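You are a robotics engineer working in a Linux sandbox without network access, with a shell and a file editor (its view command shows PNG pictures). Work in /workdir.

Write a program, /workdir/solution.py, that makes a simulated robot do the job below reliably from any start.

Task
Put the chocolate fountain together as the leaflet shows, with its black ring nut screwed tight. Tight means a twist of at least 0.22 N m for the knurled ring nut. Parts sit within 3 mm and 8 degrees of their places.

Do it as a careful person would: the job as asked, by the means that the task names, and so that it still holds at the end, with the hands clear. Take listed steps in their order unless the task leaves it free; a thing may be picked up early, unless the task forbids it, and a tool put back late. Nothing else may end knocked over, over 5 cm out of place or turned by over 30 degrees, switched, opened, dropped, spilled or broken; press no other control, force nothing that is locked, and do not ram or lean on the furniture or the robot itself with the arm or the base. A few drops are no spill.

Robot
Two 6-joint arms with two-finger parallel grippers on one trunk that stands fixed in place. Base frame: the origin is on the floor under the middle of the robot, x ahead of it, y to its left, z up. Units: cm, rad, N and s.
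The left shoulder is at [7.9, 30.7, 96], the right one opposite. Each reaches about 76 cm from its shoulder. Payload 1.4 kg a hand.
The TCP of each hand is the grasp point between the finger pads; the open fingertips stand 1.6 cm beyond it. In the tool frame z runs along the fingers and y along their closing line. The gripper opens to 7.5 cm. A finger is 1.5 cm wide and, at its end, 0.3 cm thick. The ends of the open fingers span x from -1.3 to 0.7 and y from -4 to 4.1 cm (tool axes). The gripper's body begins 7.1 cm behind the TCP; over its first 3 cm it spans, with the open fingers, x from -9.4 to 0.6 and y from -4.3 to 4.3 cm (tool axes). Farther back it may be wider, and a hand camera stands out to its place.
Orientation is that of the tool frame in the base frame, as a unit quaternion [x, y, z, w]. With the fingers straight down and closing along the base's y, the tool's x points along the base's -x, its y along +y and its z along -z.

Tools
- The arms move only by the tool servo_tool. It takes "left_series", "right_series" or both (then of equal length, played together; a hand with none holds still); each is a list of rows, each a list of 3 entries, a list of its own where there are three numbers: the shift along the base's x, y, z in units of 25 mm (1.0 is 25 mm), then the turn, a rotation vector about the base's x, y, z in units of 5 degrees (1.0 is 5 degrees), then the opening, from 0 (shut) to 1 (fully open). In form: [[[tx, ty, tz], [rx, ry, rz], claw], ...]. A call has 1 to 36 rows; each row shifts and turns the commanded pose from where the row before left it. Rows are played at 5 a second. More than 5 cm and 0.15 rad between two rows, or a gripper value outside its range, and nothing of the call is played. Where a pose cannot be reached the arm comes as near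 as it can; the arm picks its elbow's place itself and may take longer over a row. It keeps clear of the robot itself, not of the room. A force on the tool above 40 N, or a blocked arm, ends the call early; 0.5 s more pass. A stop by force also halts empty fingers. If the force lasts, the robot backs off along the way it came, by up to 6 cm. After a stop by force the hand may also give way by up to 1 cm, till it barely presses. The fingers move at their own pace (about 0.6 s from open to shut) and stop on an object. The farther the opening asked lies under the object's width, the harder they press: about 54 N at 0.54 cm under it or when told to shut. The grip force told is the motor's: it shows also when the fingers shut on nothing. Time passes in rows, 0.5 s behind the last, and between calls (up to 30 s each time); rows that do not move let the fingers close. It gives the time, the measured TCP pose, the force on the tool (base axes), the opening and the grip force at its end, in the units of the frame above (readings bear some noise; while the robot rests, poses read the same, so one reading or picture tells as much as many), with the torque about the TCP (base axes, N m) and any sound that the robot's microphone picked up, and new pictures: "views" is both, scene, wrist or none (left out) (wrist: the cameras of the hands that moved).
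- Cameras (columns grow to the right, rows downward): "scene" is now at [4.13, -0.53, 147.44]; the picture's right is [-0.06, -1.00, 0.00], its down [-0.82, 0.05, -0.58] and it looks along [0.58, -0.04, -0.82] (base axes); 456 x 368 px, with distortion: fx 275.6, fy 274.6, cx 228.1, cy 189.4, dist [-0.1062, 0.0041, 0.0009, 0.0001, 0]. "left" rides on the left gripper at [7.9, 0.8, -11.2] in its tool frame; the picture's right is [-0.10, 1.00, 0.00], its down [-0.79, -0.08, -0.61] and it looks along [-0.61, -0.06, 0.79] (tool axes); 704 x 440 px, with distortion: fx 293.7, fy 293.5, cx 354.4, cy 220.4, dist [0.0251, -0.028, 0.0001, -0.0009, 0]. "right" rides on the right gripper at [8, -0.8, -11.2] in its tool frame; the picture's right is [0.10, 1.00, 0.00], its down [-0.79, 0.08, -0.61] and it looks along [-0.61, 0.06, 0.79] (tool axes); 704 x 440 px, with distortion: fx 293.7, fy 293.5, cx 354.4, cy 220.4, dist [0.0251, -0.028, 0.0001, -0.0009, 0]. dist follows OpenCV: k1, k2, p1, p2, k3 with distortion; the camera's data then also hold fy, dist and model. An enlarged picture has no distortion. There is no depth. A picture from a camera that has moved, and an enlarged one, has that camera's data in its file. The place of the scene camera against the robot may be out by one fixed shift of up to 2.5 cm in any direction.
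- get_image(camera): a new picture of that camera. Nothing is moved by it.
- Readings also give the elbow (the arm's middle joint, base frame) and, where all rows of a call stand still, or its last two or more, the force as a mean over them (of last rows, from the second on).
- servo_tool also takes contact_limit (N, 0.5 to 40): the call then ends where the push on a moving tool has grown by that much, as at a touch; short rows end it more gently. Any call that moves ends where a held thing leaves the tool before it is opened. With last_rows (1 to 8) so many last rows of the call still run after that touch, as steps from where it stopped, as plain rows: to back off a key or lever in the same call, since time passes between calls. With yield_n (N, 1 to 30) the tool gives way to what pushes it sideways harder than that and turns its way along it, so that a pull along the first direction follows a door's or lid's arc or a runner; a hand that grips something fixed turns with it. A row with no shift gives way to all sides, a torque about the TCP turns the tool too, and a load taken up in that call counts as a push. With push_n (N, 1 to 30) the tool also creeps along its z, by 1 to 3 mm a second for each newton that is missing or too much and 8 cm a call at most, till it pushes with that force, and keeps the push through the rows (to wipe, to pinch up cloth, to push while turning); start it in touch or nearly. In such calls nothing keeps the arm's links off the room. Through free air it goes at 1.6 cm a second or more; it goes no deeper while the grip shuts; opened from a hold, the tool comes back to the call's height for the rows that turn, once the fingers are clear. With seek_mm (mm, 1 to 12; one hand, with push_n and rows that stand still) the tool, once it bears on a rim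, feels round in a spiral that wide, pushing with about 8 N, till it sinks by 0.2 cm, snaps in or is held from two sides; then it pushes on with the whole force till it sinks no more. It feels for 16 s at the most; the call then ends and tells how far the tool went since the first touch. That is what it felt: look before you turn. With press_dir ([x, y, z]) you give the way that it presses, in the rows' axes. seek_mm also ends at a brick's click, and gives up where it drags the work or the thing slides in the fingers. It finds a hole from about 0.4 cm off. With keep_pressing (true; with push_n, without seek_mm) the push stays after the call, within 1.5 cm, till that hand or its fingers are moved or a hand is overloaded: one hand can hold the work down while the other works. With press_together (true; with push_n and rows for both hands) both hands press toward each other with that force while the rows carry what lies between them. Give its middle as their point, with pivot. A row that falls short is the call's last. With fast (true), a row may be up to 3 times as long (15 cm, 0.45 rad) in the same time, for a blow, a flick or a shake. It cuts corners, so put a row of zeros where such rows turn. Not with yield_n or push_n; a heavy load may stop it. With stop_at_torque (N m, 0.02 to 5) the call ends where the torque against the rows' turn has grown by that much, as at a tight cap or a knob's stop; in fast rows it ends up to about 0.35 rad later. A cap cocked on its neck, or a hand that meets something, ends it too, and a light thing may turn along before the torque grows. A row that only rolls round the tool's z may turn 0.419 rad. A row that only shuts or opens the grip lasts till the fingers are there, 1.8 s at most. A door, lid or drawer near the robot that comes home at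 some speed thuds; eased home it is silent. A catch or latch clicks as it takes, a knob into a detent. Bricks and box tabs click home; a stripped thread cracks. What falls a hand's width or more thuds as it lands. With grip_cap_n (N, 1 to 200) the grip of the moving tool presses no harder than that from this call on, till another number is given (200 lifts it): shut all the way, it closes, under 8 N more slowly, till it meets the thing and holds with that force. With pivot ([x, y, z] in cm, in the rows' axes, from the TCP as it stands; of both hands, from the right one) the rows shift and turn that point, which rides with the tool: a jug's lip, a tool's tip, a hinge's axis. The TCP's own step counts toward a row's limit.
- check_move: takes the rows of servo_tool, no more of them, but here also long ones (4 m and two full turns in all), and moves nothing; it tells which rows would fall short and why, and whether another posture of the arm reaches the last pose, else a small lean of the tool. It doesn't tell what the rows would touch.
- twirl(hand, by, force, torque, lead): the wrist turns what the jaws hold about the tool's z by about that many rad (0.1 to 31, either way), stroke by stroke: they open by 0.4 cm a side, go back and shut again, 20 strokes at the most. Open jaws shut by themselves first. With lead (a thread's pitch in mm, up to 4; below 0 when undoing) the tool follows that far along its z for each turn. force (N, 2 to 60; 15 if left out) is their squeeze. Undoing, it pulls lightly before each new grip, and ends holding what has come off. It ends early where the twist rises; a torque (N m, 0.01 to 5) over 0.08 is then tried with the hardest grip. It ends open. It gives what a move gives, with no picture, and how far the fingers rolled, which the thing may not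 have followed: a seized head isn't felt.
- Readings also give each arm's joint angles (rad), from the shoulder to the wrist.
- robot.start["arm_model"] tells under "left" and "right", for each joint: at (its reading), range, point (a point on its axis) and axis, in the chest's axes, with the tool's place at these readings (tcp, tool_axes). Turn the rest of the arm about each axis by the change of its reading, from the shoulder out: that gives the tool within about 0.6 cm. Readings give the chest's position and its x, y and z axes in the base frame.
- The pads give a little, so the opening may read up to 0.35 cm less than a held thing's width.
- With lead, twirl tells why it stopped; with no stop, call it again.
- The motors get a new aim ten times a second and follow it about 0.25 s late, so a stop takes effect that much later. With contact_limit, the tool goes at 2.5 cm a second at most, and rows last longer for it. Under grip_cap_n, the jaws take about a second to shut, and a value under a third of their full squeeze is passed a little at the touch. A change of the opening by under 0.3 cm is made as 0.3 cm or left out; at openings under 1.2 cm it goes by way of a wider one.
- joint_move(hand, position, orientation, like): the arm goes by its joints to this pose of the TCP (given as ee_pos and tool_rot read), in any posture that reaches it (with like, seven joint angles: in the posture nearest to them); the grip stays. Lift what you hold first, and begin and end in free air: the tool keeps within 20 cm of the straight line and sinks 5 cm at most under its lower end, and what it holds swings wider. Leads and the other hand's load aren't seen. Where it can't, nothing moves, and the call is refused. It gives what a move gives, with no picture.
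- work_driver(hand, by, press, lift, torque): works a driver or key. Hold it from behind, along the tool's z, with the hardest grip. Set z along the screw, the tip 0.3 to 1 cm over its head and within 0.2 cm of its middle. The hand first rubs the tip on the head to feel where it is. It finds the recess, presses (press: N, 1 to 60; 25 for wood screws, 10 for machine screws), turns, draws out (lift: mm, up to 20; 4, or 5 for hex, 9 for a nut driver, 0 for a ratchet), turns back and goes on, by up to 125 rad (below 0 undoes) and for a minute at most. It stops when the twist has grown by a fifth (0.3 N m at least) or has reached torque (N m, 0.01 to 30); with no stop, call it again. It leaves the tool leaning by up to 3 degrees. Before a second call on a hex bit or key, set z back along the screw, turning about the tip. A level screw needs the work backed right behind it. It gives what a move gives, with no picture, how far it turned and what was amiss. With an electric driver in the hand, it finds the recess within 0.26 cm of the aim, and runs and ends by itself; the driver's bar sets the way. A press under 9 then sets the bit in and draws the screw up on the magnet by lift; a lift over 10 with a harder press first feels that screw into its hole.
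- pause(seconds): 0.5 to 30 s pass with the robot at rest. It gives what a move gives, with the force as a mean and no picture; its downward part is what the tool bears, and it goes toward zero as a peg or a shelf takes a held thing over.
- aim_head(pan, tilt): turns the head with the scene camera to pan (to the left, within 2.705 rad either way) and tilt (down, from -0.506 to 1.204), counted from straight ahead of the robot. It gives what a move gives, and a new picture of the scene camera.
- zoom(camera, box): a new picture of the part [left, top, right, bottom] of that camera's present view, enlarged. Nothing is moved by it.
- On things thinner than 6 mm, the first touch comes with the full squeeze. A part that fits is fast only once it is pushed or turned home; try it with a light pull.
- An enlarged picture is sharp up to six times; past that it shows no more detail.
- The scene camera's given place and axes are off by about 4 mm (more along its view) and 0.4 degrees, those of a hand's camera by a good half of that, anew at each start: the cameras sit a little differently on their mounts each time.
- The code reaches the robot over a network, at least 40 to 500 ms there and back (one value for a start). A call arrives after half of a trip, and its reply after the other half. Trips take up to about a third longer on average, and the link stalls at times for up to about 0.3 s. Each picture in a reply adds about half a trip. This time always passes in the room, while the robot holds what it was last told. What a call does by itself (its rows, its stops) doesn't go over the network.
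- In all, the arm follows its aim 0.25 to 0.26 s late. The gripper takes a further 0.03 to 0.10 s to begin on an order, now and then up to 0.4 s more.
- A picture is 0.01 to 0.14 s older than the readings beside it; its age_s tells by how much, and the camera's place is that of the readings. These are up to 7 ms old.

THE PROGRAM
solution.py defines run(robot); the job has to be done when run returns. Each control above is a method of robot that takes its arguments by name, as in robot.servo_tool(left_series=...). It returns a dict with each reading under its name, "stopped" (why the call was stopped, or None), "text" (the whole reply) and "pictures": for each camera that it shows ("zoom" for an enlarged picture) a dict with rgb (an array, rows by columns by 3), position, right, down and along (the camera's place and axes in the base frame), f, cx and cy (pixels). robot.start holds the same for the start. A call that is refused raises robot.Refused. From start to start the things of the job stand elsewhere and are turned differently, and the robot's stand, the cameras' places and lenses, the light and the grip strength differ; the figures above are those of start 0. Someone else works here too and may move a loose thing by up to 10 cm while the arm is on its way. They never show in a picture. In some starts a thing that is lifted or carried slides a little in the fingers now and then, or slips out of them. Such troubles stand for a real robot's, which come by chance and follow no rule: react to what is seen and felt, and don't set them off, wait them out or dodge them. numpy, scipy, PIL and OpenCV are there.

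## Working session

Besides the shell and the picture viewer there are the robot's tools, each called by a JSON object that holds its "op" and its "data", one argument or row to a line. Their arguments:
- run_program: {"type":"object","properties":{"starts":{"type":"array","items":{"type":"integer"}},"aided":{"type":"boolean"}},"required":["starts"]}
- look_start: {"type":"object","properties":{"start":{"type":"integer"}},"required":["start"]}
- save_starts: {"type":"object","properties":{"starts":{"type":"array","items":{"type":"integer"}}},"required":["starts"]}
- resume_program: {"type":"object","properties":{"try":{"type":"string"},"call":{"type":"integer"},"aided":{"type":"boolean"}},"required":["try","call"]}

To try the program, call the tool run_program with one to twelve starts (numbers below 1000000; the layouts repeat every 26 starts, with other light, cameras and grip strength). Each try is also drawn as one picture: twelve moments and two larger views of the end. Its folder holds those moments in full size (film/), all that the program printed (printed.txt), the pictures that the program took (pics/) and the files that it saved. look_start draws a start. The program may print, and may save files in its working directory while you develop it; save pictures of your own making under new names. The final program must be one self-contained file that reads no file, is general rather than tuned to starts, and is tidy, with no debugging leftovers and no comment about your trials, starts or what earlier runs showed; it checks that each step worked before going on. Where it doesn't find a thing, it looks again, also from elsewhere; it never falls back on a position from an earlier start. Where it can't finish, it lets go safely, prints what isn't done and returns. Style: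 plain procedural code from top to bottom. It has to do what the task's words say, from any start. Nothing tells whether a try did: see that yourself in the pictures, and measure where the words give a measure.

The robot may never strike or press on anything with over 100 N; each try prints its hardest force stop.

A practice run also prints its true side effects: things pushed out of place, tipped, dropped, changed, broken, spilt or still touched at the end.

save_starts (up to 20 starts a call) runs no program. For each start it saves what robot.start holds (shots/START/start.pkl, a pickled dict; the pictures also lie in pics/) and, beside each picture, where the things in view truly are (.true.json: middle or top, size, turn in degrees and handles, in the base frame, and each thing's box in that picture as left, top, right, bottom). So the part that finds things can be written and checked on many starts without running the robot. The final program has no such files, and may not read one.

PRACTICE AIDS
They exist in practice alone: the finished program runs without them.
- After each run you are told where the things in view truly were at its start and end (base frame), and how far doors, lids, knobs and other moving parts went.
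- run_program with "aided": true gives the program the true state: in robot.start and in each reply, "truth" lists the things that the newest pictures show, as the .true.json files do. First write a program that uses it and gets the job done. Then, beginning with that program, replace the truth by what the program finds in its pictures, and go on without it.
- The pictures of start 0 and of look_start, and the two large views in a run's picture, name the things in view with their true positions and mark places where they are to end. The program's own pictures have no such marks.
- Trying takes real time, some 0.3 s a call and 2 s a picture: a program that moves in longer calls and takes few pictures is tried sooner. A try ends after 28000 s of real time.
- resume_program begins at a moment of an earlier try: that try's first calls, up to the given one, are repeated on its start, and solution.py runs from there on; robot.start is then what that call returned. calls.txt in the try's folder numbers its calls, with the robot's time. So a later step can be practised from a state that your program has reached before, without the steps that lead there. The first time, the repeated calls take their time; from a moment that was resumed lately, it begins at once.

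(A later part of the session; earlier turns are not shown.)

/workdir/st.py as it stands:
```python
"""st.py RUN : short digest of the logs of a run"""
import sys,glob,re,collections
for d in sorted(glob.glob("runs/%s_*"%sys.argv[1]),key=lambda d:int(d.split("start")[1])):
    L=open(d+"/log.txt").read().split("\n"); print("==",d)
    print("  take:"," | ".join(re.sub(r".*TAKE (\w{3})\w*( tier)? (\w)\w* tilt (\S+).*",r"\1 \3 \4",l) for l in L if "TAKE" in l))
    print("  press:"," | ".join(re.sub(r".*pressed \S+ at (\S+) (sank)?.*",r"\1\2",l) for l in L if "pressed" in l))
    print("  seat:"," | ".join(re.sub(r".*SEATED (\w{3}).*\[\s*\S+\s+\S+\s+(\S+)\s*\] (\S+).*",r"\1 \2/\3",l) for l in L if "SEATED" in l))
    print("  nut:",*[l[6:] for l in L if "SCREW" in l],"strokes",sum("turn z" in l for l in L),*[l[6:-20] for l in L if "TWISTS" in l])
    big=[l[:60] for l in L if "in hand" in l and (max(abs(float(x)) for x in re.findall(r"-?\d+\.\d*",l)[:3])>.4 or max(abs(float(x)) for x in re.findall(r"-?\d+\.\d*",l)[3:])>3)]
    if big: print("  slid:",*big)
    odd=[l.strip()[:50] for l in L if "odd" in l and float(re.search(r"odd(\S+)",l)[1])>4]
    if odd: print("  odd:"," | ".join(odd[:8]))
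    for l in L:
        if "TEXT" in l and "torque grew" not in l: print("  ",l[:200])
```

```bash
cd /workdir && ls && wc -l src/* && python st.py 043 2>&1 | head -60
```

```text
__pycache__
build.py
calib.py
calib2.py
dev.py
dv.py
e1.py
e10.py
e11.py
e2.py
e3.py
e4.py
e5.py
e6.py
e7.py
e8.py
e9.py
ed.py
kin.py
lay.py
mont.py
p1.py
p2.py
p3.py
p4.py
p5.py
p6.py
pics
pv.py
q1.py
q2.py
q3.py
q4.py
q5.py
q6.py
rs.py
runs
shapes0.py
shapes1.py
shots
solution.py
src
st.py
start0
t1.py
t10.py
t11.py
t12.py
t13.py
t14.py
t15.py
t16.py
t17.py
t18.py
t19.py
t19b.py
t2.py
t20.py
t21.py
t3.py
t4.py
t5.py
t6.py
t7.py
t8.py
t9.py
tmp
vis.py
  138 src/a_head.py
   68 src/b_arm.py
  248 src/c_vision.py
  228 src/d_state.py
  167 src/e_motion.py
  209 src/f_find.py
  129 src/g_plan.py
  497 src/h_steps.py
  106 src/z_dev.py
 1790 total
== runs/043_start108
  take: bas l 0.41 | nut r 0.54 | aug r 0.81 | col r 0.95 | lar r 0.95 | med l 0.81 | sma r 0.81 | cro l 0.54
  press: -0.07 | 0.78 | 0.03 | 2.21 | -0.04 | 0.03 | 0.11 | -0.04
  seat: bas 0.08/0.2 | nut 0.8/0.2 | aug 0.07/0.1 | col 0.14/0.1 | lar 0.1/0.1 | med 0.09/0.2 | sma 0.05/0.1 | cro 0.01/0.1 | bas -0.01/0.1 | nut 0.02/0.1 | aug 0.01/0.1 | col 0.02/0.0 | lar -0.03/0.1 | med -0.04/0.1 | sma -0.03/0.2 | cro -0.02/0.1
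  nut: SCREW right tilt 0.27 range 2.05 -0.75 strokes 14 TWISTS [0.0, 0.09, 0.25, 0.27, 0.35, 0.4, 0.42, 0.43] push 1.1 
== runs/043_start113
  take: bas l 0.41 | nut l 0.54 | nut l 0.14 | aug r 0.81 | col r 1.08 | lar l 0.95 | med l 0.81 | med l 0.81 | sma l 0.95 | cro l 0.68
  press: -0.08 | 0.41 | 0.76 | 1.45sank | -0.10 | 11.17sank | 8.05sank | 2.27 | -0.15 | -0.08 | 0.04 | 0.02
  seat: bas 0.02/0.1 | nut 0.76/0.2 | aug 0.07/0.2 | col 0.16/0.5 | lar 0.08/0.3 | med 0.06/0.3 | sma 0.08/0.2 | cro 0.01/0.3 | bas -0.01/0.0 | nut 0.02/0.3 | aug 0.02/0.1 | col 0.03/0.1 | lar -0.07/0.2 | med 0.01/0.3 | sma -0.01/0.3 | cro -0.01/0.4
  nut: SCREW left tilt 0.14 range 1.16 -1.64 strokes 14 TWISTS [0.0, 0.12, 0.21, 0.29, 0.35, 0.36, 0.44, 0.44] push 1.2
  slid:    73 in hand [ 0.57  0.25 -0.03] [-0.5 -0.3  0. ]
  odd: large s0.67 n166 odd4.4 d0.10 0.2deg
     747    TEXT stops so far: 1, the hardest at 40 N
     747    TEXT stopped in row 2 (left hand): the force on the tool passed its limit at 40 N (the readings are from after the stop); the commanded pose is now the measured one
     751    TEXT stops so far: 1, the hardest at 40 N
     756    TEXT stops so far: 1, the hardest at 40 N
     761    TEXT stops so far: 1, the hardest at 40 N
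     763    TEXT stops so far: 1, the hardest at 40 N
     765    TEXT stops so far: 1, the hardest at 40 N
     766    TEXT stops so far: 1, the hardest at 40 N
     767    TEXT stops so far: 1, the hardest at 40 N
     768    TEXT stops so far: 1, the hardest at 40 N
     769    TEXT stops so far: 1, the hardest at 40 N
     771    TEXT stops so far: 1, the hardest at 40 N
     773    TEXT stops so far: 1, the hardest at 40 N
     774    TEXT stops so far: 1, the hardest at 40 N
     775    TEXT stops so far: 1, the hardest at 40 N
     776    TEXT stops so far: 1, the hardest at 40 N
     777    TEXT stops so far: 1, the hardest at 40 N
     778    TEXT stops so far: 1, the hardest at 40 N
     780    TEXT stops so far: 1, the hardest at 40 N
     781    TEXT stops so far: 1, the hardest at 40 N
     782    TEXT stops so far: 1, the hardest at 40 N
     783    TEXT stops so far: 1, the hardest at 40 N
     784    TEXT stops so far: 1, the hardest at 40 N
     786    TEXT stops so far: 1, the hardest at 40 N
     787    TEXT stops so far: 1, the hardest at 40 N
     788    TEXT stops so far: 1, the hardest at 40 N
     789    TEXT stops so far: 1, the hardest at 40 N
     790    TEXT stops so far: 1, the hardest at 40 N
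     791    TEXT stops so far: 1, the hardest at 40 N
     793    TEXT stops so far: 1, the hardest at 40 N
     794    TEXT stops so far: 1, the hardest at 40 N
     795    TEXT stops so far: 1, the hardest at 40 N
     796    TEXT stops so far: 1, the hardest at 40 N
     797    TEXT stops so far: 1, the hardest at 40 N
     798    TEXT stops so far: 1, the hardest at 40 N
     800    TEXT stops so far: 1, the hardest at 40 N
     801    TEXT stops so far: 1, the hardest at 40 N
     803    TEXT stops so far: 1, the hardest at 40 N
     811    TEXT stops so far: 1, the hardest at 40 N
     821    TEXT stops so far: 1, the hardest at 40 N
     824    TEXT stops so far: 1, the hardest at 40 N
     827    TEXT stops so far: 1, the hardest at 40 N
     828    TEXT stops so far: 1, the hardest at 40 N
     829    TEXT stops so far: 1, the hardest at 40 N
     832    TEXT stops so far: 1, the hardest at 40 N
     834    TEXT stops so far: 1, the hardest at 40 N
     842    TEXT stops so far: 1, the hardest at 40 N
     845    TEXT stops so far: 1, the hardest at 40 N
```

```bash
cd /workdir && grep -n "stopped in row" -B25 -A25 runs/043_start113/log.txt | cut -c1-260 | head -120
```

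```text
235-  396 shift [0.02 0.23]
236-  402 turn z 0.29 lean 0.2 h -1.627 [-0.01 -0.01  0.29] [4.54, -2.08, 0.67] [0.15, 0.66, 0.09] 5.54
237-  405 look 84 l: nut s0.60 n355 odd1.1 d0.21 0.3deg 
238-           base s0.56 n306 odd1.2 d0.08 0.3deg 
239-  411 look 85 l: nut s0.59 n340 odd1.3 d0.26 0.5deg 
240-           base s0.47 n304 odd1.4 d0.09 0.4deg 
241-  413 shift [0.02 0.23]
242-  419 turn z 0.23 lean 0.3 h -1.632 [-0.01 -0.01  0.23] [0.43, -1.35, 0.57] [0.03, -0.39, 0.04] 5.61
243-  421 look 86 l: nut s0.64 n337 odd1.2 d0.28 0.5deg 
244-           base s0.54 n309 odd1.3 d0.09 0.4deg 
245-  427 look 87 l: nut s0.63 n318 odd1.0 d0.22 0.4deg 
246-           base s0.45 n306 odd1.5 d0.10 0.4deg 
247-  434 shift [0.02 0.18]
248-  439 turn z 0.18 lean 0.2 h -1.635 [-0.01 -0.02  0.18] [0.86, -1.43, 1.07] [0.11, 0.02, 0.04] 5.68
249-  442 look 88 l: nut s0.62 n320 odd1.3 d0.29 0.6deg 
250-           base s0.54 n312 odd1.5 d0.10 0.5deg 
251-  448 look 89 l: nut s0.65 n312 odd1.5 d0.37 0.4deg 
252-           base s0.44 n309 odd1.3 d0.08 0.3deg 
253-  453 shift [0.09 0.31]
254-  466 turn z 0.12 lean 0.3 h -1.624 [-0.01 -0.01  0.12] [1.25, -1.42, 0.03] [0.11, 0.28, -0.03] 5.54
255-  469 look 90 l: nut s0.63 n308 odd1.6 d0.35 0.5deg 
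256-           base s0.56 n306 odd1.3 d0.08 0.4deg 
257-  475 look 91 l: nut s0.67 n287 odd1.5 d0.31 0.5deg 
258-           base s0.46 n309 odd1.5 d0.10 0.4deg 
259-  481 shift [0.03 0.27]
260:  488    move l 59 [-0.21 -0.21 -0.04] [-10.1   0.1 -73.7] [-0.2, 0.4, -0.1] stopped in row 32 (left hand): the torque grew by the amount asked; the commanded pose is now the measured one
261:  488    TEXT stopped in row 32 (left hand): the torque grew by the amount asked; the commanded pose is now the measured one
262-  488 turn z 0.06 lean 0.3 h -0.345 [-0.01 -0.02  0.06] [-0.2, 0.4, -0.1] [0.17, -0.02, -0.02] 5.63
263-  490 look 92 l: nut s0.60 n281 odd1.3 d0.29 0.2deg 
264-           base s0.47 n308 odd1.6 d0.11 0.5deg 
265-  492 look 93 l: nut s0.57 n274 odd0.9 d0.11 0.3deg 
266-           base s0.47 n312 odd1.1 d0.07 0.2deg 
267-  508 TWISTS [0.0, 0.12, 0.21, 0.29, 0.35, 0.36, 0.44, 0.44] push 1.2 [-0.6, -0.69, 4.32]
268-  513 SAVED 7
269-  513 travel left height 93 short -1.2 ends 3.1 6.0
270-  519 look 94 s: nut s0.50 n123 odd1.2 d0.51 0.3deg 
271-           basin s0.84 n444 odd0.9 d0.03 0.1deg 
272-           base s0.47 n129 odd1.0 d0.05 0.2deg 
273-  519 look 95 s: auger s0.43 n221 odd0.1 d0.04 0.0deg 
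274-  519 look 96 s: colum s0.54 n161 odd0.0 d0.01 0.0deg 
275-  519 look 97 s: large s0.63 n317 odd0.0 d0.00 0.0deg 
276-  519 look 98 s: mediu s0.60 n290 odd0.0 d0.00 0.0deg 
277-  519 look 99 s: small s0.48 n209 odd0.0 d0.00 0.0deg 
278-  519 look 100 s: crown s0.58 n144 odd0.1 d0.05 0.0deg 
279-  519 loose auger [ -0.54 -37.2   -5.49] 0.1 deg
280-  519 TAKE auger right tilt 0.81 heading 0.14 [ 42.6 -24.8  76.5]
281-  519 travel right height 95 short -0.5 ends 6.0 4.5
282-  525 look 101 r: auger s0.63 n352 odd1.6 d0.51 0.8deg 
283-  525 travel right height 95 short -0.6 ends 4.7 4.8
284-  527 look 102 r: auger s0.59 n321 odd0.7 d0.20 0.2deg 
285-  532 look 103 r: auger s0.58 n316 odd0.8 d0.21 0.2deg 
286-  537 grip 0.9 52.2
--
464-  718    step [0.04, 0.02, 11.79] 0.2deg [0.46, -0.52, 0.02]
465-  719    step [0.1, 0.01, 11.41] 0.2deg [0.28, 0.01, 0.22]
466-  720    step [-0.03, -0.04, 10.98] 0.1deg [0.08, -0.15, 0.05]
467-  721    step [-0.01, -0.05, 10.57] 0.0deg [0.22, 0.06, 0.22]
468-  722    step [-0.11, -0.01, 10.15] 0.1deg [0.09, 0.07, 0.32]
469-  724    step [-0.07, -0.03, 9.8] 0.0deg [0.19, 0.22, 0.21]
470-  725    step [-0.13, -0.02, 9.38] 0.0deg [0.09, -0.21, 0.06]
471-  726    step [-0.11, 0.02, 8.62] 0.0deg [-0.14, -0.23, 0.22]
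472-  727    step [-0.11, 0.0, 7.77] 0.1deg [0.06, -0.06, 0.42]
473-  728    step [-0.08, -0.04, 7.02] 0.0deg [0.52, -0.66, 0.19]
474-  730    step [-0.07, -0.06, 6.24] 0.1deg [0.0, -0.21, 0.38]
475-  731    step [-0.13, -0.08, 5.34] 0.1deg [0.04, -0.27, 0.21]
476-  732    step [-0.19, -0.06, 4.66] 0.0deg [0.37, 0.2, 0.37]
477-  733    step [-0.12, -0.08, 3.84] 0.0deg [0.55, -0.71, 0.25]
478-  734    step [-0.11, -0.09, 2.95] 0.0deg [0.23, -0.45, 0.44]
479-  736    step [-0.17, -0.1, 2.49] 0.1deg [0.18, -0.45, 0.42]
480-  737    step [-0.11, -0.1, 2.19] 0.0deg [0.14, 0.09, 0.64]
481-  738    step [-0.17, -0.07, 1.82] 0.1deg [0.31, -0.26, 0.29]
482-  739    step [-0.14, -0.09, 1.38] 0.1deg [0.11, -0.31, 0.35]
483-  740    step [-0.19, -0.1, 1.0] 0.0deg [-0.01, 0.06, 0.36]
484-  741    step [-0.1, -0.16, 0.52] 0.1deg [-0.32, 0.04, 0.34]
485-  742    step [-0.17, -0.14, 0.26] 0.1deg [0.28, -0.31, 0.69]
486-  744    step [-0.11, -0.14, -0.09] 0.2deg [-0.12, -0.35, 0.39]
487-  745    step [-0.06, -0.15, -0.14] 0.4deg [-3.19, 1.07, 4.2]
488-  746    step [0.12, -0.26, -0.13] 1.1deg [-4.3, 1.31, 5.43]
489:  747    move l 3 [ 0.04 -0.09 -0.8 ] [0.1 0.  0.1] [0.0, -0.7, 0.1] stopped in row 2 (left hand): the force on the tool passed its limit at 40 N (the readings are from after the stop); the commanded pose is now the measured one
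490-  747    TEXT stops so far: 1, the hardest at 40 N
491:  747    TEXT stopped in row 2 (left hand): the force on the tool passed its limit at 40 N (the readings are from after the stop); the commanded pose is now the measured one
492-  747 TROUBLE 
493-  751    TEXT stops so far: 1, the hardest at 40 N
494-  751 travel left height 105 short 0.1 ends 1.0 3.8
495-  756    TEXT stops so far: 1, the hardest at 40 N
496-  756 look 142 s: basin s0.76 n77 odd0.3 d0.02 0.0deg 
497-           base s0.22 n23 odd0.0 d0.02 0.1deg REJECTED
498-  756 loose large tier [  5.58 -20.44  -0.82] 0.8 deg
499-  756 carry merit 1.33 heading -0.44
500-  756 travel left height 105 short 0.0 ends 3.8 4.1
501-  761    TEXT stops so far: 1, the hardest at 40 N
502-  761 look 143 l: large s0.57 n288 odd1.2 d0.06 0.5deg 
503-  761 in hand [-0.   -0.   -0.06] [-0.3 -0.4 -0. ]
504-  761 look 144 s: colum s0.47 n69 odd1.3 d0.04 0.6deg 
505-           nut s0.43 n71 odd0.9 d0.05 0.1deg 
506-           basin s0.77 n318 odd0.5 d0.02 0.1deg 
507-           base s0.40 n51 odd0.7 d0.01 0.0deg 
508-           large s0.80 n130 odd0.4 d0.11 0.1deg 
509-  761 look 145 l: large s0.62 n267 odd0.8 d0.01 0.1deg 
510-           colum s0.75 n38 odd1.5 d0.08 0.6deg 
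511-  761 off [-0.29 -0.22 14.57]
512-  763    TEXT stops so far: 1, the hardest at 40 N
513-  765    TEXT stops so far: 1, the hardest at 40 N
514-  765    step [0.01, -0.02, 13.46] 0.3deg [0.8, -0.84, 1.04]
515-  766    TEXT stops so far: 1, the hardest at 40 N
516-  766    step [-0.04, -0.08, 13.1] 0.4deg [0.54, -0.19, 0.24]
```

```bash
cd /workdir && cat src/a_head.py src/b_arm.py src/d_state.py
```

```text
"""Put the chocolate fountain together: basin, ring nut, auger, column, three tiers, crown.

Every part is a solid of revolution whose edges are fitted to the pictures. The frame of the scene
camera serves as the world. What the hand cameras see of known parts tells how far each arm truly
lies from its readings. Lengths are in cm, angles in rad; a pose is a pair (position, rotation matrix).
"""
from types import SimpleNamespace

import cv2
import numpy as np
from scipy.spatial.transform import Rotation

UP = np.array([0.0, 0.0, 1.0])
HANDS = ("left", "right")
SIDE = {"left": 1, "right": -1}


def tier(radius):
    dome = [(radius + (2.15 - radius) * share, 0.59 + 1.89 * share, 0) for share in (1 / 3, 2 / 3)]
    return [(radius - 0.3, 0, 0), (radius, 0, 1), (radius - 0.04, 0.4, 1), *dome, (2.15, 2.29, 1), (2.15, 4.2, 1),
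            (1.785, 4.2, 1), (1.785, 1.15, 0), (2.15, 0.9, 0), (2.15, 1.8, 0)]


# Half cross-sections as corners (radius, height, shows as an edge), counter-clockwise.
PROFILE = {name: np.array(corners, float) for name, corners in {
    "base": [(0, 0, 0), (7.4, 0, 0), (7.4, 5, 1), (6, 6, 1), (6, 6.2, 1), (2.24, 6.2, 0), (2.24, 8.25, 0),
             (2.09, 8.6, 1), (1.92, 8.6, 1), (1.78, 8.42, 1), (1.78, 6.2, 0), (0, 6.2, 0)],
    "basin": [(2.29, 0, 0), (4.5, 0, 0), (8.78, 1.87, 1), (8.9, 3.4, 1), (8.58, 3.4, 1), (8.49, 2.1, 1),
              (4.5, 0.39, 0), (2.29, 0.39, 1)],
    "nut": [(2.27, 0.19, 1), (2.48, 0, 0), (2.8, 0, 1), (2.8, 1.6, 1), (2.27, 1.6, 1)],
    "auger": [(0, 0, 0), (0.92, 0, 1), (0.92, 1.94, 1), (0.5, 2.3, 0), (0.5, 15.55, 0), (0.35, 15.7, 1), (0, 15.7, 0)],
    "column": [(1.43, 0, 0), (1.75, 0.35, 0), (1.75, 4.6, 0), (2.15, 4.6, 1), (2.15, 5.02, 1), (1.75, 5.02, 0),
               (1.75, 15.8, 0), (1.44, 16.2, 1)],
    "large tier": tier(6.19),
    "medium tier": tier(5.0),
    "small tier": tier(3.91),
    "crown": [(1.78, 0.15, 1), (2.15, 0, 1), (2.15, 1.5, 1), (2.65, 2.0, 0), (2.8, 3.2, 1), (2.59, 3.2, 1),
              (1.78, 1.5, 1)],
}.items()}
HEIGHT = {name: corners[:, 1].max() for name, corners in PROFILE.items()}
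RADIUS = {name: corners[:, 0].max() for name, corners in PROFILE.items()} | {"auger": 1.3}
PATTERNED = ("auger", "nut")  # the parts whose turn about their own axis shows
LOBES, LOBE_DEPTH = 12, 0.021
FLIGHT = dict(pitch=2.233, start=2.5, taper=11.7, end=14.0, thick=0.215)


class Trouble(Exception):
    """A step cannot be done."""


# ---------------------------------------------------------------- geometry

def unit(v):
    v = np.asarray(v, float)
    return v / (np.linalg.norm(v, axis=-1, keepdims=True) + 1e-12)


def turn(vector):
    return cv2.Rodrigues(np.array(vector, float))[0]


def turn_vector(matrix):
    return Rotation.from_matrix(matrix).as_rotvec()


def swing(a, b):
    """The least rotation that takes the direction a to b."""
    axis = np.cross(a, b)
    return turn(unit(axis) * np.arctan2(np.linalg.norm(axis), np.dot(a, b)))


def angle(a, b):
    return np.arccos(np.clip(np.dot(a, b), -1, 1))


def compose(a, b):
    return a[0] + a[1] @ b[0], a[1] @ b[1]


def invert(pose):
    return -pose[0] @ pose[1], pose[1].T


def outward(pose, points):
    return points @ pose[1].T + pose[0]


def inward(pose, points):
    return (points - pose[0]) @ pose[1]


def nudge(pose, twist):
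    """Shift and turn a pose in its own axes."""
    return compose(pose, (twist[:3], turn(twist[3:])))


def twist_to(a, b):
    """The nudge that takes the pose a to b."""
    return np.r_[inward(a, b[0]), turn_vector(a[1].T @ b[1])]


def shifted(pose, shift):
    return pose[0] + shift, pose[1]


def on_axis(pose, height):
    return pose[0] + height * pose[1][:, 2]


def facing(pose, heading):
    """The pose with the same place and axis whose y points, as nearly as it can, to the left of the heading."""
    z = pose[1][:, 2]
    x = unit(np.cross(ring(heading + np.pi / 2), z))
    return pose[0], np.column_stack([x, np.cross(z, x), z])


def stands(pose):
    return pose[1][2, 2] > 0.85


def way_up(pose):
    """The way in which a part is lifted: along its axis if it stands."""
    return pose[1][:, 2] if stands(pose) else UP


def raised(pose, height):
    return shifted(pose, height * way_up(pose))


def doubt(across, along, lean, spin, height=0.0):
    """Covariance of a part's nudge, where it leans about a point at that height."""
    lever = np.eye(6)
    lever[0, 4], lever[1, 3] = -height, height
    return lever @ np.diag(np.square([across, across, along, lean, lean, spin])) @ lever.T


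def ring(angles):
    return np.stack([np.cos(angles), np.sin(angles), 0 * angles], -1)


# ---------------------------------------------------------------- the arms

UPPER_ARM, FOREARM, WRIST, HAND, TCP_OFFSET = 26.4, 25.22, 7.4, 16.64, 4.39
WRIST_LIMITS = np.array([1.536, 1.536, 2.059])
PAD = np.array([-0.1, 0.0, 0.6])


def shoulder(hand):
    return np.array([6.0, 30.0 * SIDE[hand], 96.0])


def arm_chain(hand, q):
    """The places of the joints and the pose of the tool. q: bearing, shoulder, elbow, wrist pitch, yaw and roll."""
    out, across = ring(q[0]), ring(q[0] + np.pi / 2)
    pitch = q[1] + q[2] + 0.2404 + q[3]
    slopes = np.array([np.pi / 2, q[1], q[1] + q[2], pitch, pitch + np.pi / 2])[:, None]
    ways = np.sin(slopes) * out + np.cos(slopes) * UP
    places = shoulder(hand) + np.cumsum(ways[:4] * [[2], [UPPER_ARM], [FOREARM], [WRIST]], 0)
    z = np.cos(q[4]) * ways[3] + np.sin(q[4]) * across
    x = turn(q[5] * z) @ ways[4]
    return places, (places[3] + HAND * z + TCP_OFFSET * x, np.column_stack([x, np.cross(z, x), z]))


def arm_joints(hand, tool):
    """Joint angles for a tool pose, and how much farther the arm could stretch."""
    x, z = tool[1][:, 0], tool[1][:, 2]
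    wrist = tool[0] - HAND * z - TCP_OFFSET * x - shoulder(hand)
    bearing = np.arctan2(wrist[1], wrist[0])
    out, across = ring(bearing), ring(bearing + np.pi / 2)
    pitch = np.arctan2(z @ out, z[2]) % (2 * np.pi)
    r, h = wrist @ out - 2 - WRIST * np.sin(pitch), wrist[2] - WRIST * np.cos(pitch)
    elbow = np.arccos(np.clip((r * r + h * h - UPPER_ARM ** 2 - FOREARM ** 2) / (2 * UPPER_ARM * FOREARM), -1, 1))
    lift = np.arctan2(r, h) - np.arctan2(FOREARM * np.sin(elbow), UPPER_ARM + FOREARM * np.cos(elbow))
    level = np.cos(pitch) * out - np.sin(pitch) * UP
    q = np.array([bearing, lift, elbow, pitch - lift - elbow - 0.2404, np.arcsin(np.clip(z @ across, -1, 1)),
                  np.arctan2(x @ np.cross(z, level), x @ level)])
    return q, UPPER_ARM + FOREARM - np.hypot(r, h)


def tool_axes(heading, tilt):
    """Fingers that lean from straight down toward the heading, closing on a level line."""
    return turn(heading * UP) @ turn([0, -tilt, 0]) @ np.diag([-1.0, 1, -1])


def heading_of(axes):
    return np.arctan2(-axes[0, 1], axes[1, 1])


def box(xs, ys, zs):
    return np.array([[[(x, y, z) for x in xs] for y in ys] for z in zs], float)


def hand_blocks(width):
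    """The hand as eight-cornered blocks in the tool's frame: fingers, their rack, palm, wrist, motor and camera."""
    y = width / 2
    finger = np.array([[[(0, y, 1.6), (0.7, y, 1.6)], [(0, y + 0.3, 1.6), (0.7, y + 0.3, 1.6)]],
                       [[(-5.2, y, -6), (0.6, y, -7)], [(-2.5, y + 2.5, -7), (0.6, y + 2.5, -7)]]])
    return np.array([finger, finger * (1, -1, 1), box((-5.2, 0.6), (-4.6, 4.6), (-7.5, -6.3)),
                     box((-9.4, 0.6), (-4.6, 4.6), (-11, -7.1)), box((-7.6, -1.2), (-3.2, 3.2), (-20, -11)),
                     box((-15, -4.4), (-3.2, 3.2), (-20, -13.3)), box((0.6, 6.5), (-1.5, 1.5), (-13.2, -10.5)),
                     box((6.4, 9.6), (-2.4, 2.4), (-13.6, -10.2))])


def hand_points(width):
    share = np.linspace([1, 0], [0, 1], 5)
    return np.einsum("ai,bj,ck,nijkd->nabcd", share, share[::2], share, hand_blocks(width)).reshape(-1, 3)


# ---------------------------------------------------------------- what is known of arms and parts

# One Kalman filter holds six joint offsets and a shift for each arm, and a nudge for each part.
SLOT = {hand: slice(9 * i, 9 * i + 9) for i, hand in enumerate(HANDS)}
SLOT |= {name: slice(18 + 6 * i, 24 + 6 * i) for i, name in enumerate(PROFILE)}
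ARM_ERROR = np.array([0.03] * 6 + [0.5] * 3)
ARM_DRIFT = np.array([0.004] * 6 + [0.07] * 3)


def new_job(robot):
    size = SLOT["crown"].stop
    job = SimpleNamespace(robot=robot, x=np.zeros(size), cov=np.zeros((size, size)), anchor={}, parent={},
                          read={}, joints={}, width={}, claw={hand: 1.0 for hand in HANDS}, lens={}, table=None,
                          calibrated=set(), spots=[], taken=None, fumbled=None, failed_at=[])
    take_readings(job, robot.start)
    job.seen_at = dict(job.joints)
    for camera, picture in robot.start["pictures"].items():
        view = make_view(picture)
        mount = compose(invert(job.read[camera]), view["pose"]) if camera in HANDS else view["pose"]
        job.lens[camera] = view | dict(pose=mount)
    doubt_world(job, 1.4)
    return job


def doubt_world(job, amount):
    """Allow for the scene camera being off by about so much, which shifts all that it sees alike."""
    shift = np.zeros((len(job.x), 3))
    for hand in HANDS:
        shift[SLOT[hand]][6:] = np.eye(3)
    for name in job.anchor:
        if job.parent[name] is None:
            shift[SLOT[name]][:3] = job.anchor[name][1].T
    job.cov += amount ** 2 * shift @ shift.T


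def take_readings(job, reply):
    job.reply = reply
    for hand in HANDS:
        job.read[hand] = np.array(reply[hand + "_ee_pos"]), Rotation.from_quat(reply[hand + "_tool_rot"]).as_matrix()
        job.joints[hand], job.width[hand] = arm_joints(hand, job.read[hand])[0], reply[hand + "_grip_width"]


def put(job, name, parent, pose, spread):
    """Start afresh with a part: its pose on its parent (a hand, the base or None) and the covariance of that."""
    job.anchor[name], job.parent[name] = pose, parent
    job.x[SLOT[name]] = job.cov[SLOT[name]] = job.cov[:, SLOT[name]] = 0
    job.cov[SLOT[name], SLOT[name]] = spread


def forget(job, name):
    del job.anchor[name], job.parent[name]


def loosen(job, name, across, along, lean, spin=0.0, height=0.0):
    """Allow for a part having moved by about so much."""
    job.cov[SLOT[name], SLOT[name]] += doubt(across, along, lean, spin, height)


def local_pose(job, name, x=None):
    return nudge(job.anchor[name], (job.x if x is None else x)[SLOT[name]])


def pose_of(job, name, x=None):
    """The true pose of a tool or a part."""
    x = job.x if x is None else x
    if name in HANDS:
        return shifted(arm_chain(name, job.joints[name] + x[SLOT[name]][:6])[1], x[SLOT[name]][6:])
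    if job.parent[name] is None:
        return local_pose(job, name, x)
    return compose(pose_of(job, job.parent[name], x), local_pose(job, name, x))


def eye_of(job, camera, x=None):
    mount = job.lens[camera]["pose"]
    return compose(pose_of(job, camera, x), mount) if camera in HANDS else mount


def read_joints(job, hand, tool):
    """The joint readings at which the tool truly has this pose, and their slack (rad, or dm left to reach)."""
    error = job.x[SLOT[hand]]
    q, spare = arm_joints(hand, shifted(tool, -error[6:]))
    q -= error[:6]
    wrist = (WRIST_LIMITS - np.abs(q[3:])).min() * np.cos(q[4])
    return q, min(spare / 10, (q[2] - 0.2) / 2, 2.7 - q[2], q[1] + 1.0, wrist)


def reading(job, hand, tool):
    """The pose that is read when the tool truly has this one."""
    return arm_chain(hand, read_joints(job, hand, tool)[0])[1]


def held_by(job, hand):
    return next((name for name, parent in job.parent.items() if parent == hand), None)


def assembly(job):
    """The base and what sits on it, from the top down."""
    return [name for name in PROFILE if name == "base" or job.parent.get(name) == "base"][::-1]


def sensitivity(job, camera, name):
    """How the part's pose before the camera changes with the filter's state."""
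    def relative(x):
        return compose(invert(eye_of(job, camera, x)), pose_of(job, name, x))

    jacobian, now = np.zeros((6, len(job.x))), relative(job.x)
    for key in {camera, name, job.parent[name]} & set(SLOT):
        for i in range(SLOT[key].start, SLOT[key].stop):
            jacobian[:, i] = twist_to(now, relative(job.x + 1e-4 * (np.arange(len(job.x)) == i))) / 1e-4
    return jacobian


def spread_of(job, camera, name):
    jacobian = sensitivity(job, camera, name)
    return jacobian @ job.cov @ jacobian.T + doubt(0.02, 0.02, 0.003, 0.003)


def sighting(match, eye, name):
    """The pose before the camera that a match gives, and its covariance with the errors that all its edges share."""
    sight = match["middle"] - inward(match["pose"], eye[0])
    error = match["error"] + doubt(0.015, 0.015, 0.004, 0.02, match["middle"][2])
    error[:3, :3] += np.outer(sight, sight) * (0.002 ** 2 + (0.25 / match["size"]) ** 2)
    if name == "auger":
        screw = np.r_[0, 0, FLIGHT["pitch"] / (2 * np.pi), 0, 0, 1]
        error += np.outer(screw, screw) * 0.2 ** 2
    if name == "column" and inward(match["pose"], eye[0])[2] < HEIGHT[name] + 2:
        error[2, 2] += 0.3 ** 2  # without its dark mouth, little tells how high it stands
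    return compose(invert(eye), nudge(match["pose"], match["rest"])), error


def absorb(job, camera, name, seen, error):
    """Update the filter with a sighting, unless it lies too far from what is known."""
    before = job.x.copy()
    for _ in range(3):
        jacobian = sensitivity(job, camera, name)
        surprise = twist_to(pose_of(job, name), compose(eye_of(job, camera), seen)) + jacobian @ (job.x - before)
        weight = np.linalg.inv(jacobian @ job.cov @ jacobian.T + error)
        gain = job.cov @ jacobian.T @ weight
        job.x = before + gain @ surprise
    job.odd = np.sqrt(surprise @ weight @ surprise)  #dbg
    if surprise @ weight @ surprise > 6 ** 2:
        job.x = before
        return False
    job.cov -= gain @ jacobian @ job.cov
    job.cov = (job.cov + job.cov.T) / 2
    return True


# ---------------------------------------------------------------- looking

def outline(name, pose):
    """Points round the rims of a part."""
    circle = ring(np.linspace(0, 2 * np.pi, 16, endpoint=False))
    corners = [(RADIUS[name], 2), (RADIUS[name], 12), (1, 0), (0.5, HEIGHT[name])] if name == "auger" else PROFILE[name]
    return outward(pose, np.concatenate([corner[0] * circle + corner[1] * UP for corner in corners]))


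def mask_arms(job, camera, view):
    cube = box((-1, 1), (-1, 1), (-1, 1)).reshape(-1, 3)
    for hand in HANDS:
        tool, blocks = pose_of(job, hand), hand_blocks(job.width[hand]).reshape(-1, 8, 3)
        shapes = [outward(tool, block[:, None] + 0.25 * cube) for block in blocks[:3 if camera == hand else None]]
        if camera != hand:
            error = job.x[SLOT[hand]]
            places = arm_chain(hand, job.joints[hand] + error[:6])[0] + error[6:]
            shapes += [places[i:i + 2, None] + 3.2 * cube for i in range(3)]
        for points in (shape.reshape(-1, 3) for shape in shapes):
            if inward(view["pose"], points)[:, 2].min() > (0 if camera == hand else 2):
                pixels = np.clip(project(view | dict(dist=np.zeros(5)) if camera == hand else view, points), -2e4, 2e4)
                cv2.fillConvexPoly(view["mask"], cv2.convexHull(pixels.astype(np.int32)), 1)


def enlarge(job, camera, corner, size):
    """An enlarged view of a part of the picture, with the arms masked out."""
    reply = job.robot.zoom(camera=camera, box=[int(round(v)) for v in np.r_[corner, corner + size]])
    view = make_view(reply["pictures"]["zoom"]) | dict(pose=eye_of(job, camera))
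    mask_arms(job, camera, view)
    return view


def snapshot(job, camera, points):
    """An enlarged view of these points; None if they lie outside the picture."""
    lens, eye = job.lens[camera], eye_of(job, camera)
    full = np.array(lens["mask"].shape[::-1])
    pixels = project(lens, points[inward(eye, points)[:, 2] > 2], eye)
    if not ((pixels > 0) & (pixels < full)).all(1).any():
        return None
    low, high = np.maximum(pixels.min(0), 0), np.minimum(pixels.max(0), full)
    size = full * np.clip(((high - low) / full).max(), 1 / 6 if camera == "scene" else 0.4, 1)
    return enlarge(job, camera, np.clip((low + high - size) / 2, 0, full - size), size)


def neighbours(job, name, eye):
    """The parts that may stand between the eye and this one, posed in its frame."""
    def cone(part):
        ray = on_axis(pose_of(job, part), HEIGHT[part] / 2) - eye
        return unit(ray), np.arctan2(np.hypot(RADIUS[part], HEIGHT[part] / 2), 0.8 * np.linalg.norm(ray))

    back, (sight, width) = invert(pose_of(job, name)), cone(name)
    return {other: compose(back, pose_of(job, other)) for other in job.anchor
            if other != name and angle(sight, cone(other)[0]) < width + cone(other)[1]}


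def look(job, camera, names, framed=None, least=0.3):
    """Take a picture of the framed parts and learn from it where the named ones are. Gives those that were found."""
    for hand in HANDS:
        # The farther an arm is from where it was last seen, the less its known errors hold.
        moved = np.linalg.norm(job.joints[hand] - job.seen_at[hand])
        job.cov[SLOT[hand], SLOT[hand]] += np.diag(ARM_DRIFT ** 2) * min(moved, 1.5)
    job.seen_at = dict(job.joints)
    points = []
    for name in framed or names:
        margin = 0.5 + 2 * np.sqrt(np.diag(spread_of(job, camera, name))[:3].max())
        points += [outline(name, pose_of(job, name)) + margin * way for way in np.r_[np.eye(3), -np.eye(3)]]
    view = snapshot(job, camera, np.concatenate(points))
    found = []
    for name in names if view else []:
        view["pose"] = eye_of(job, camera)
        others = neighbours(job, name, view["pose"][0])
        match = locate(name, pose_of(job, name), view, others, spread_of(job, camera, name))
        job.odd, job.was = 0, pose_of(job, name)  #dbg
        clear = match["score"] > least and match["count"] >= 35
        if clear and absorb(job, camera, name, *sighting(match, view["pose"], name)):
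            found.append(name)
        note_match(job, camera, name, view, match, others, name in found)  #dbg
    return found
```

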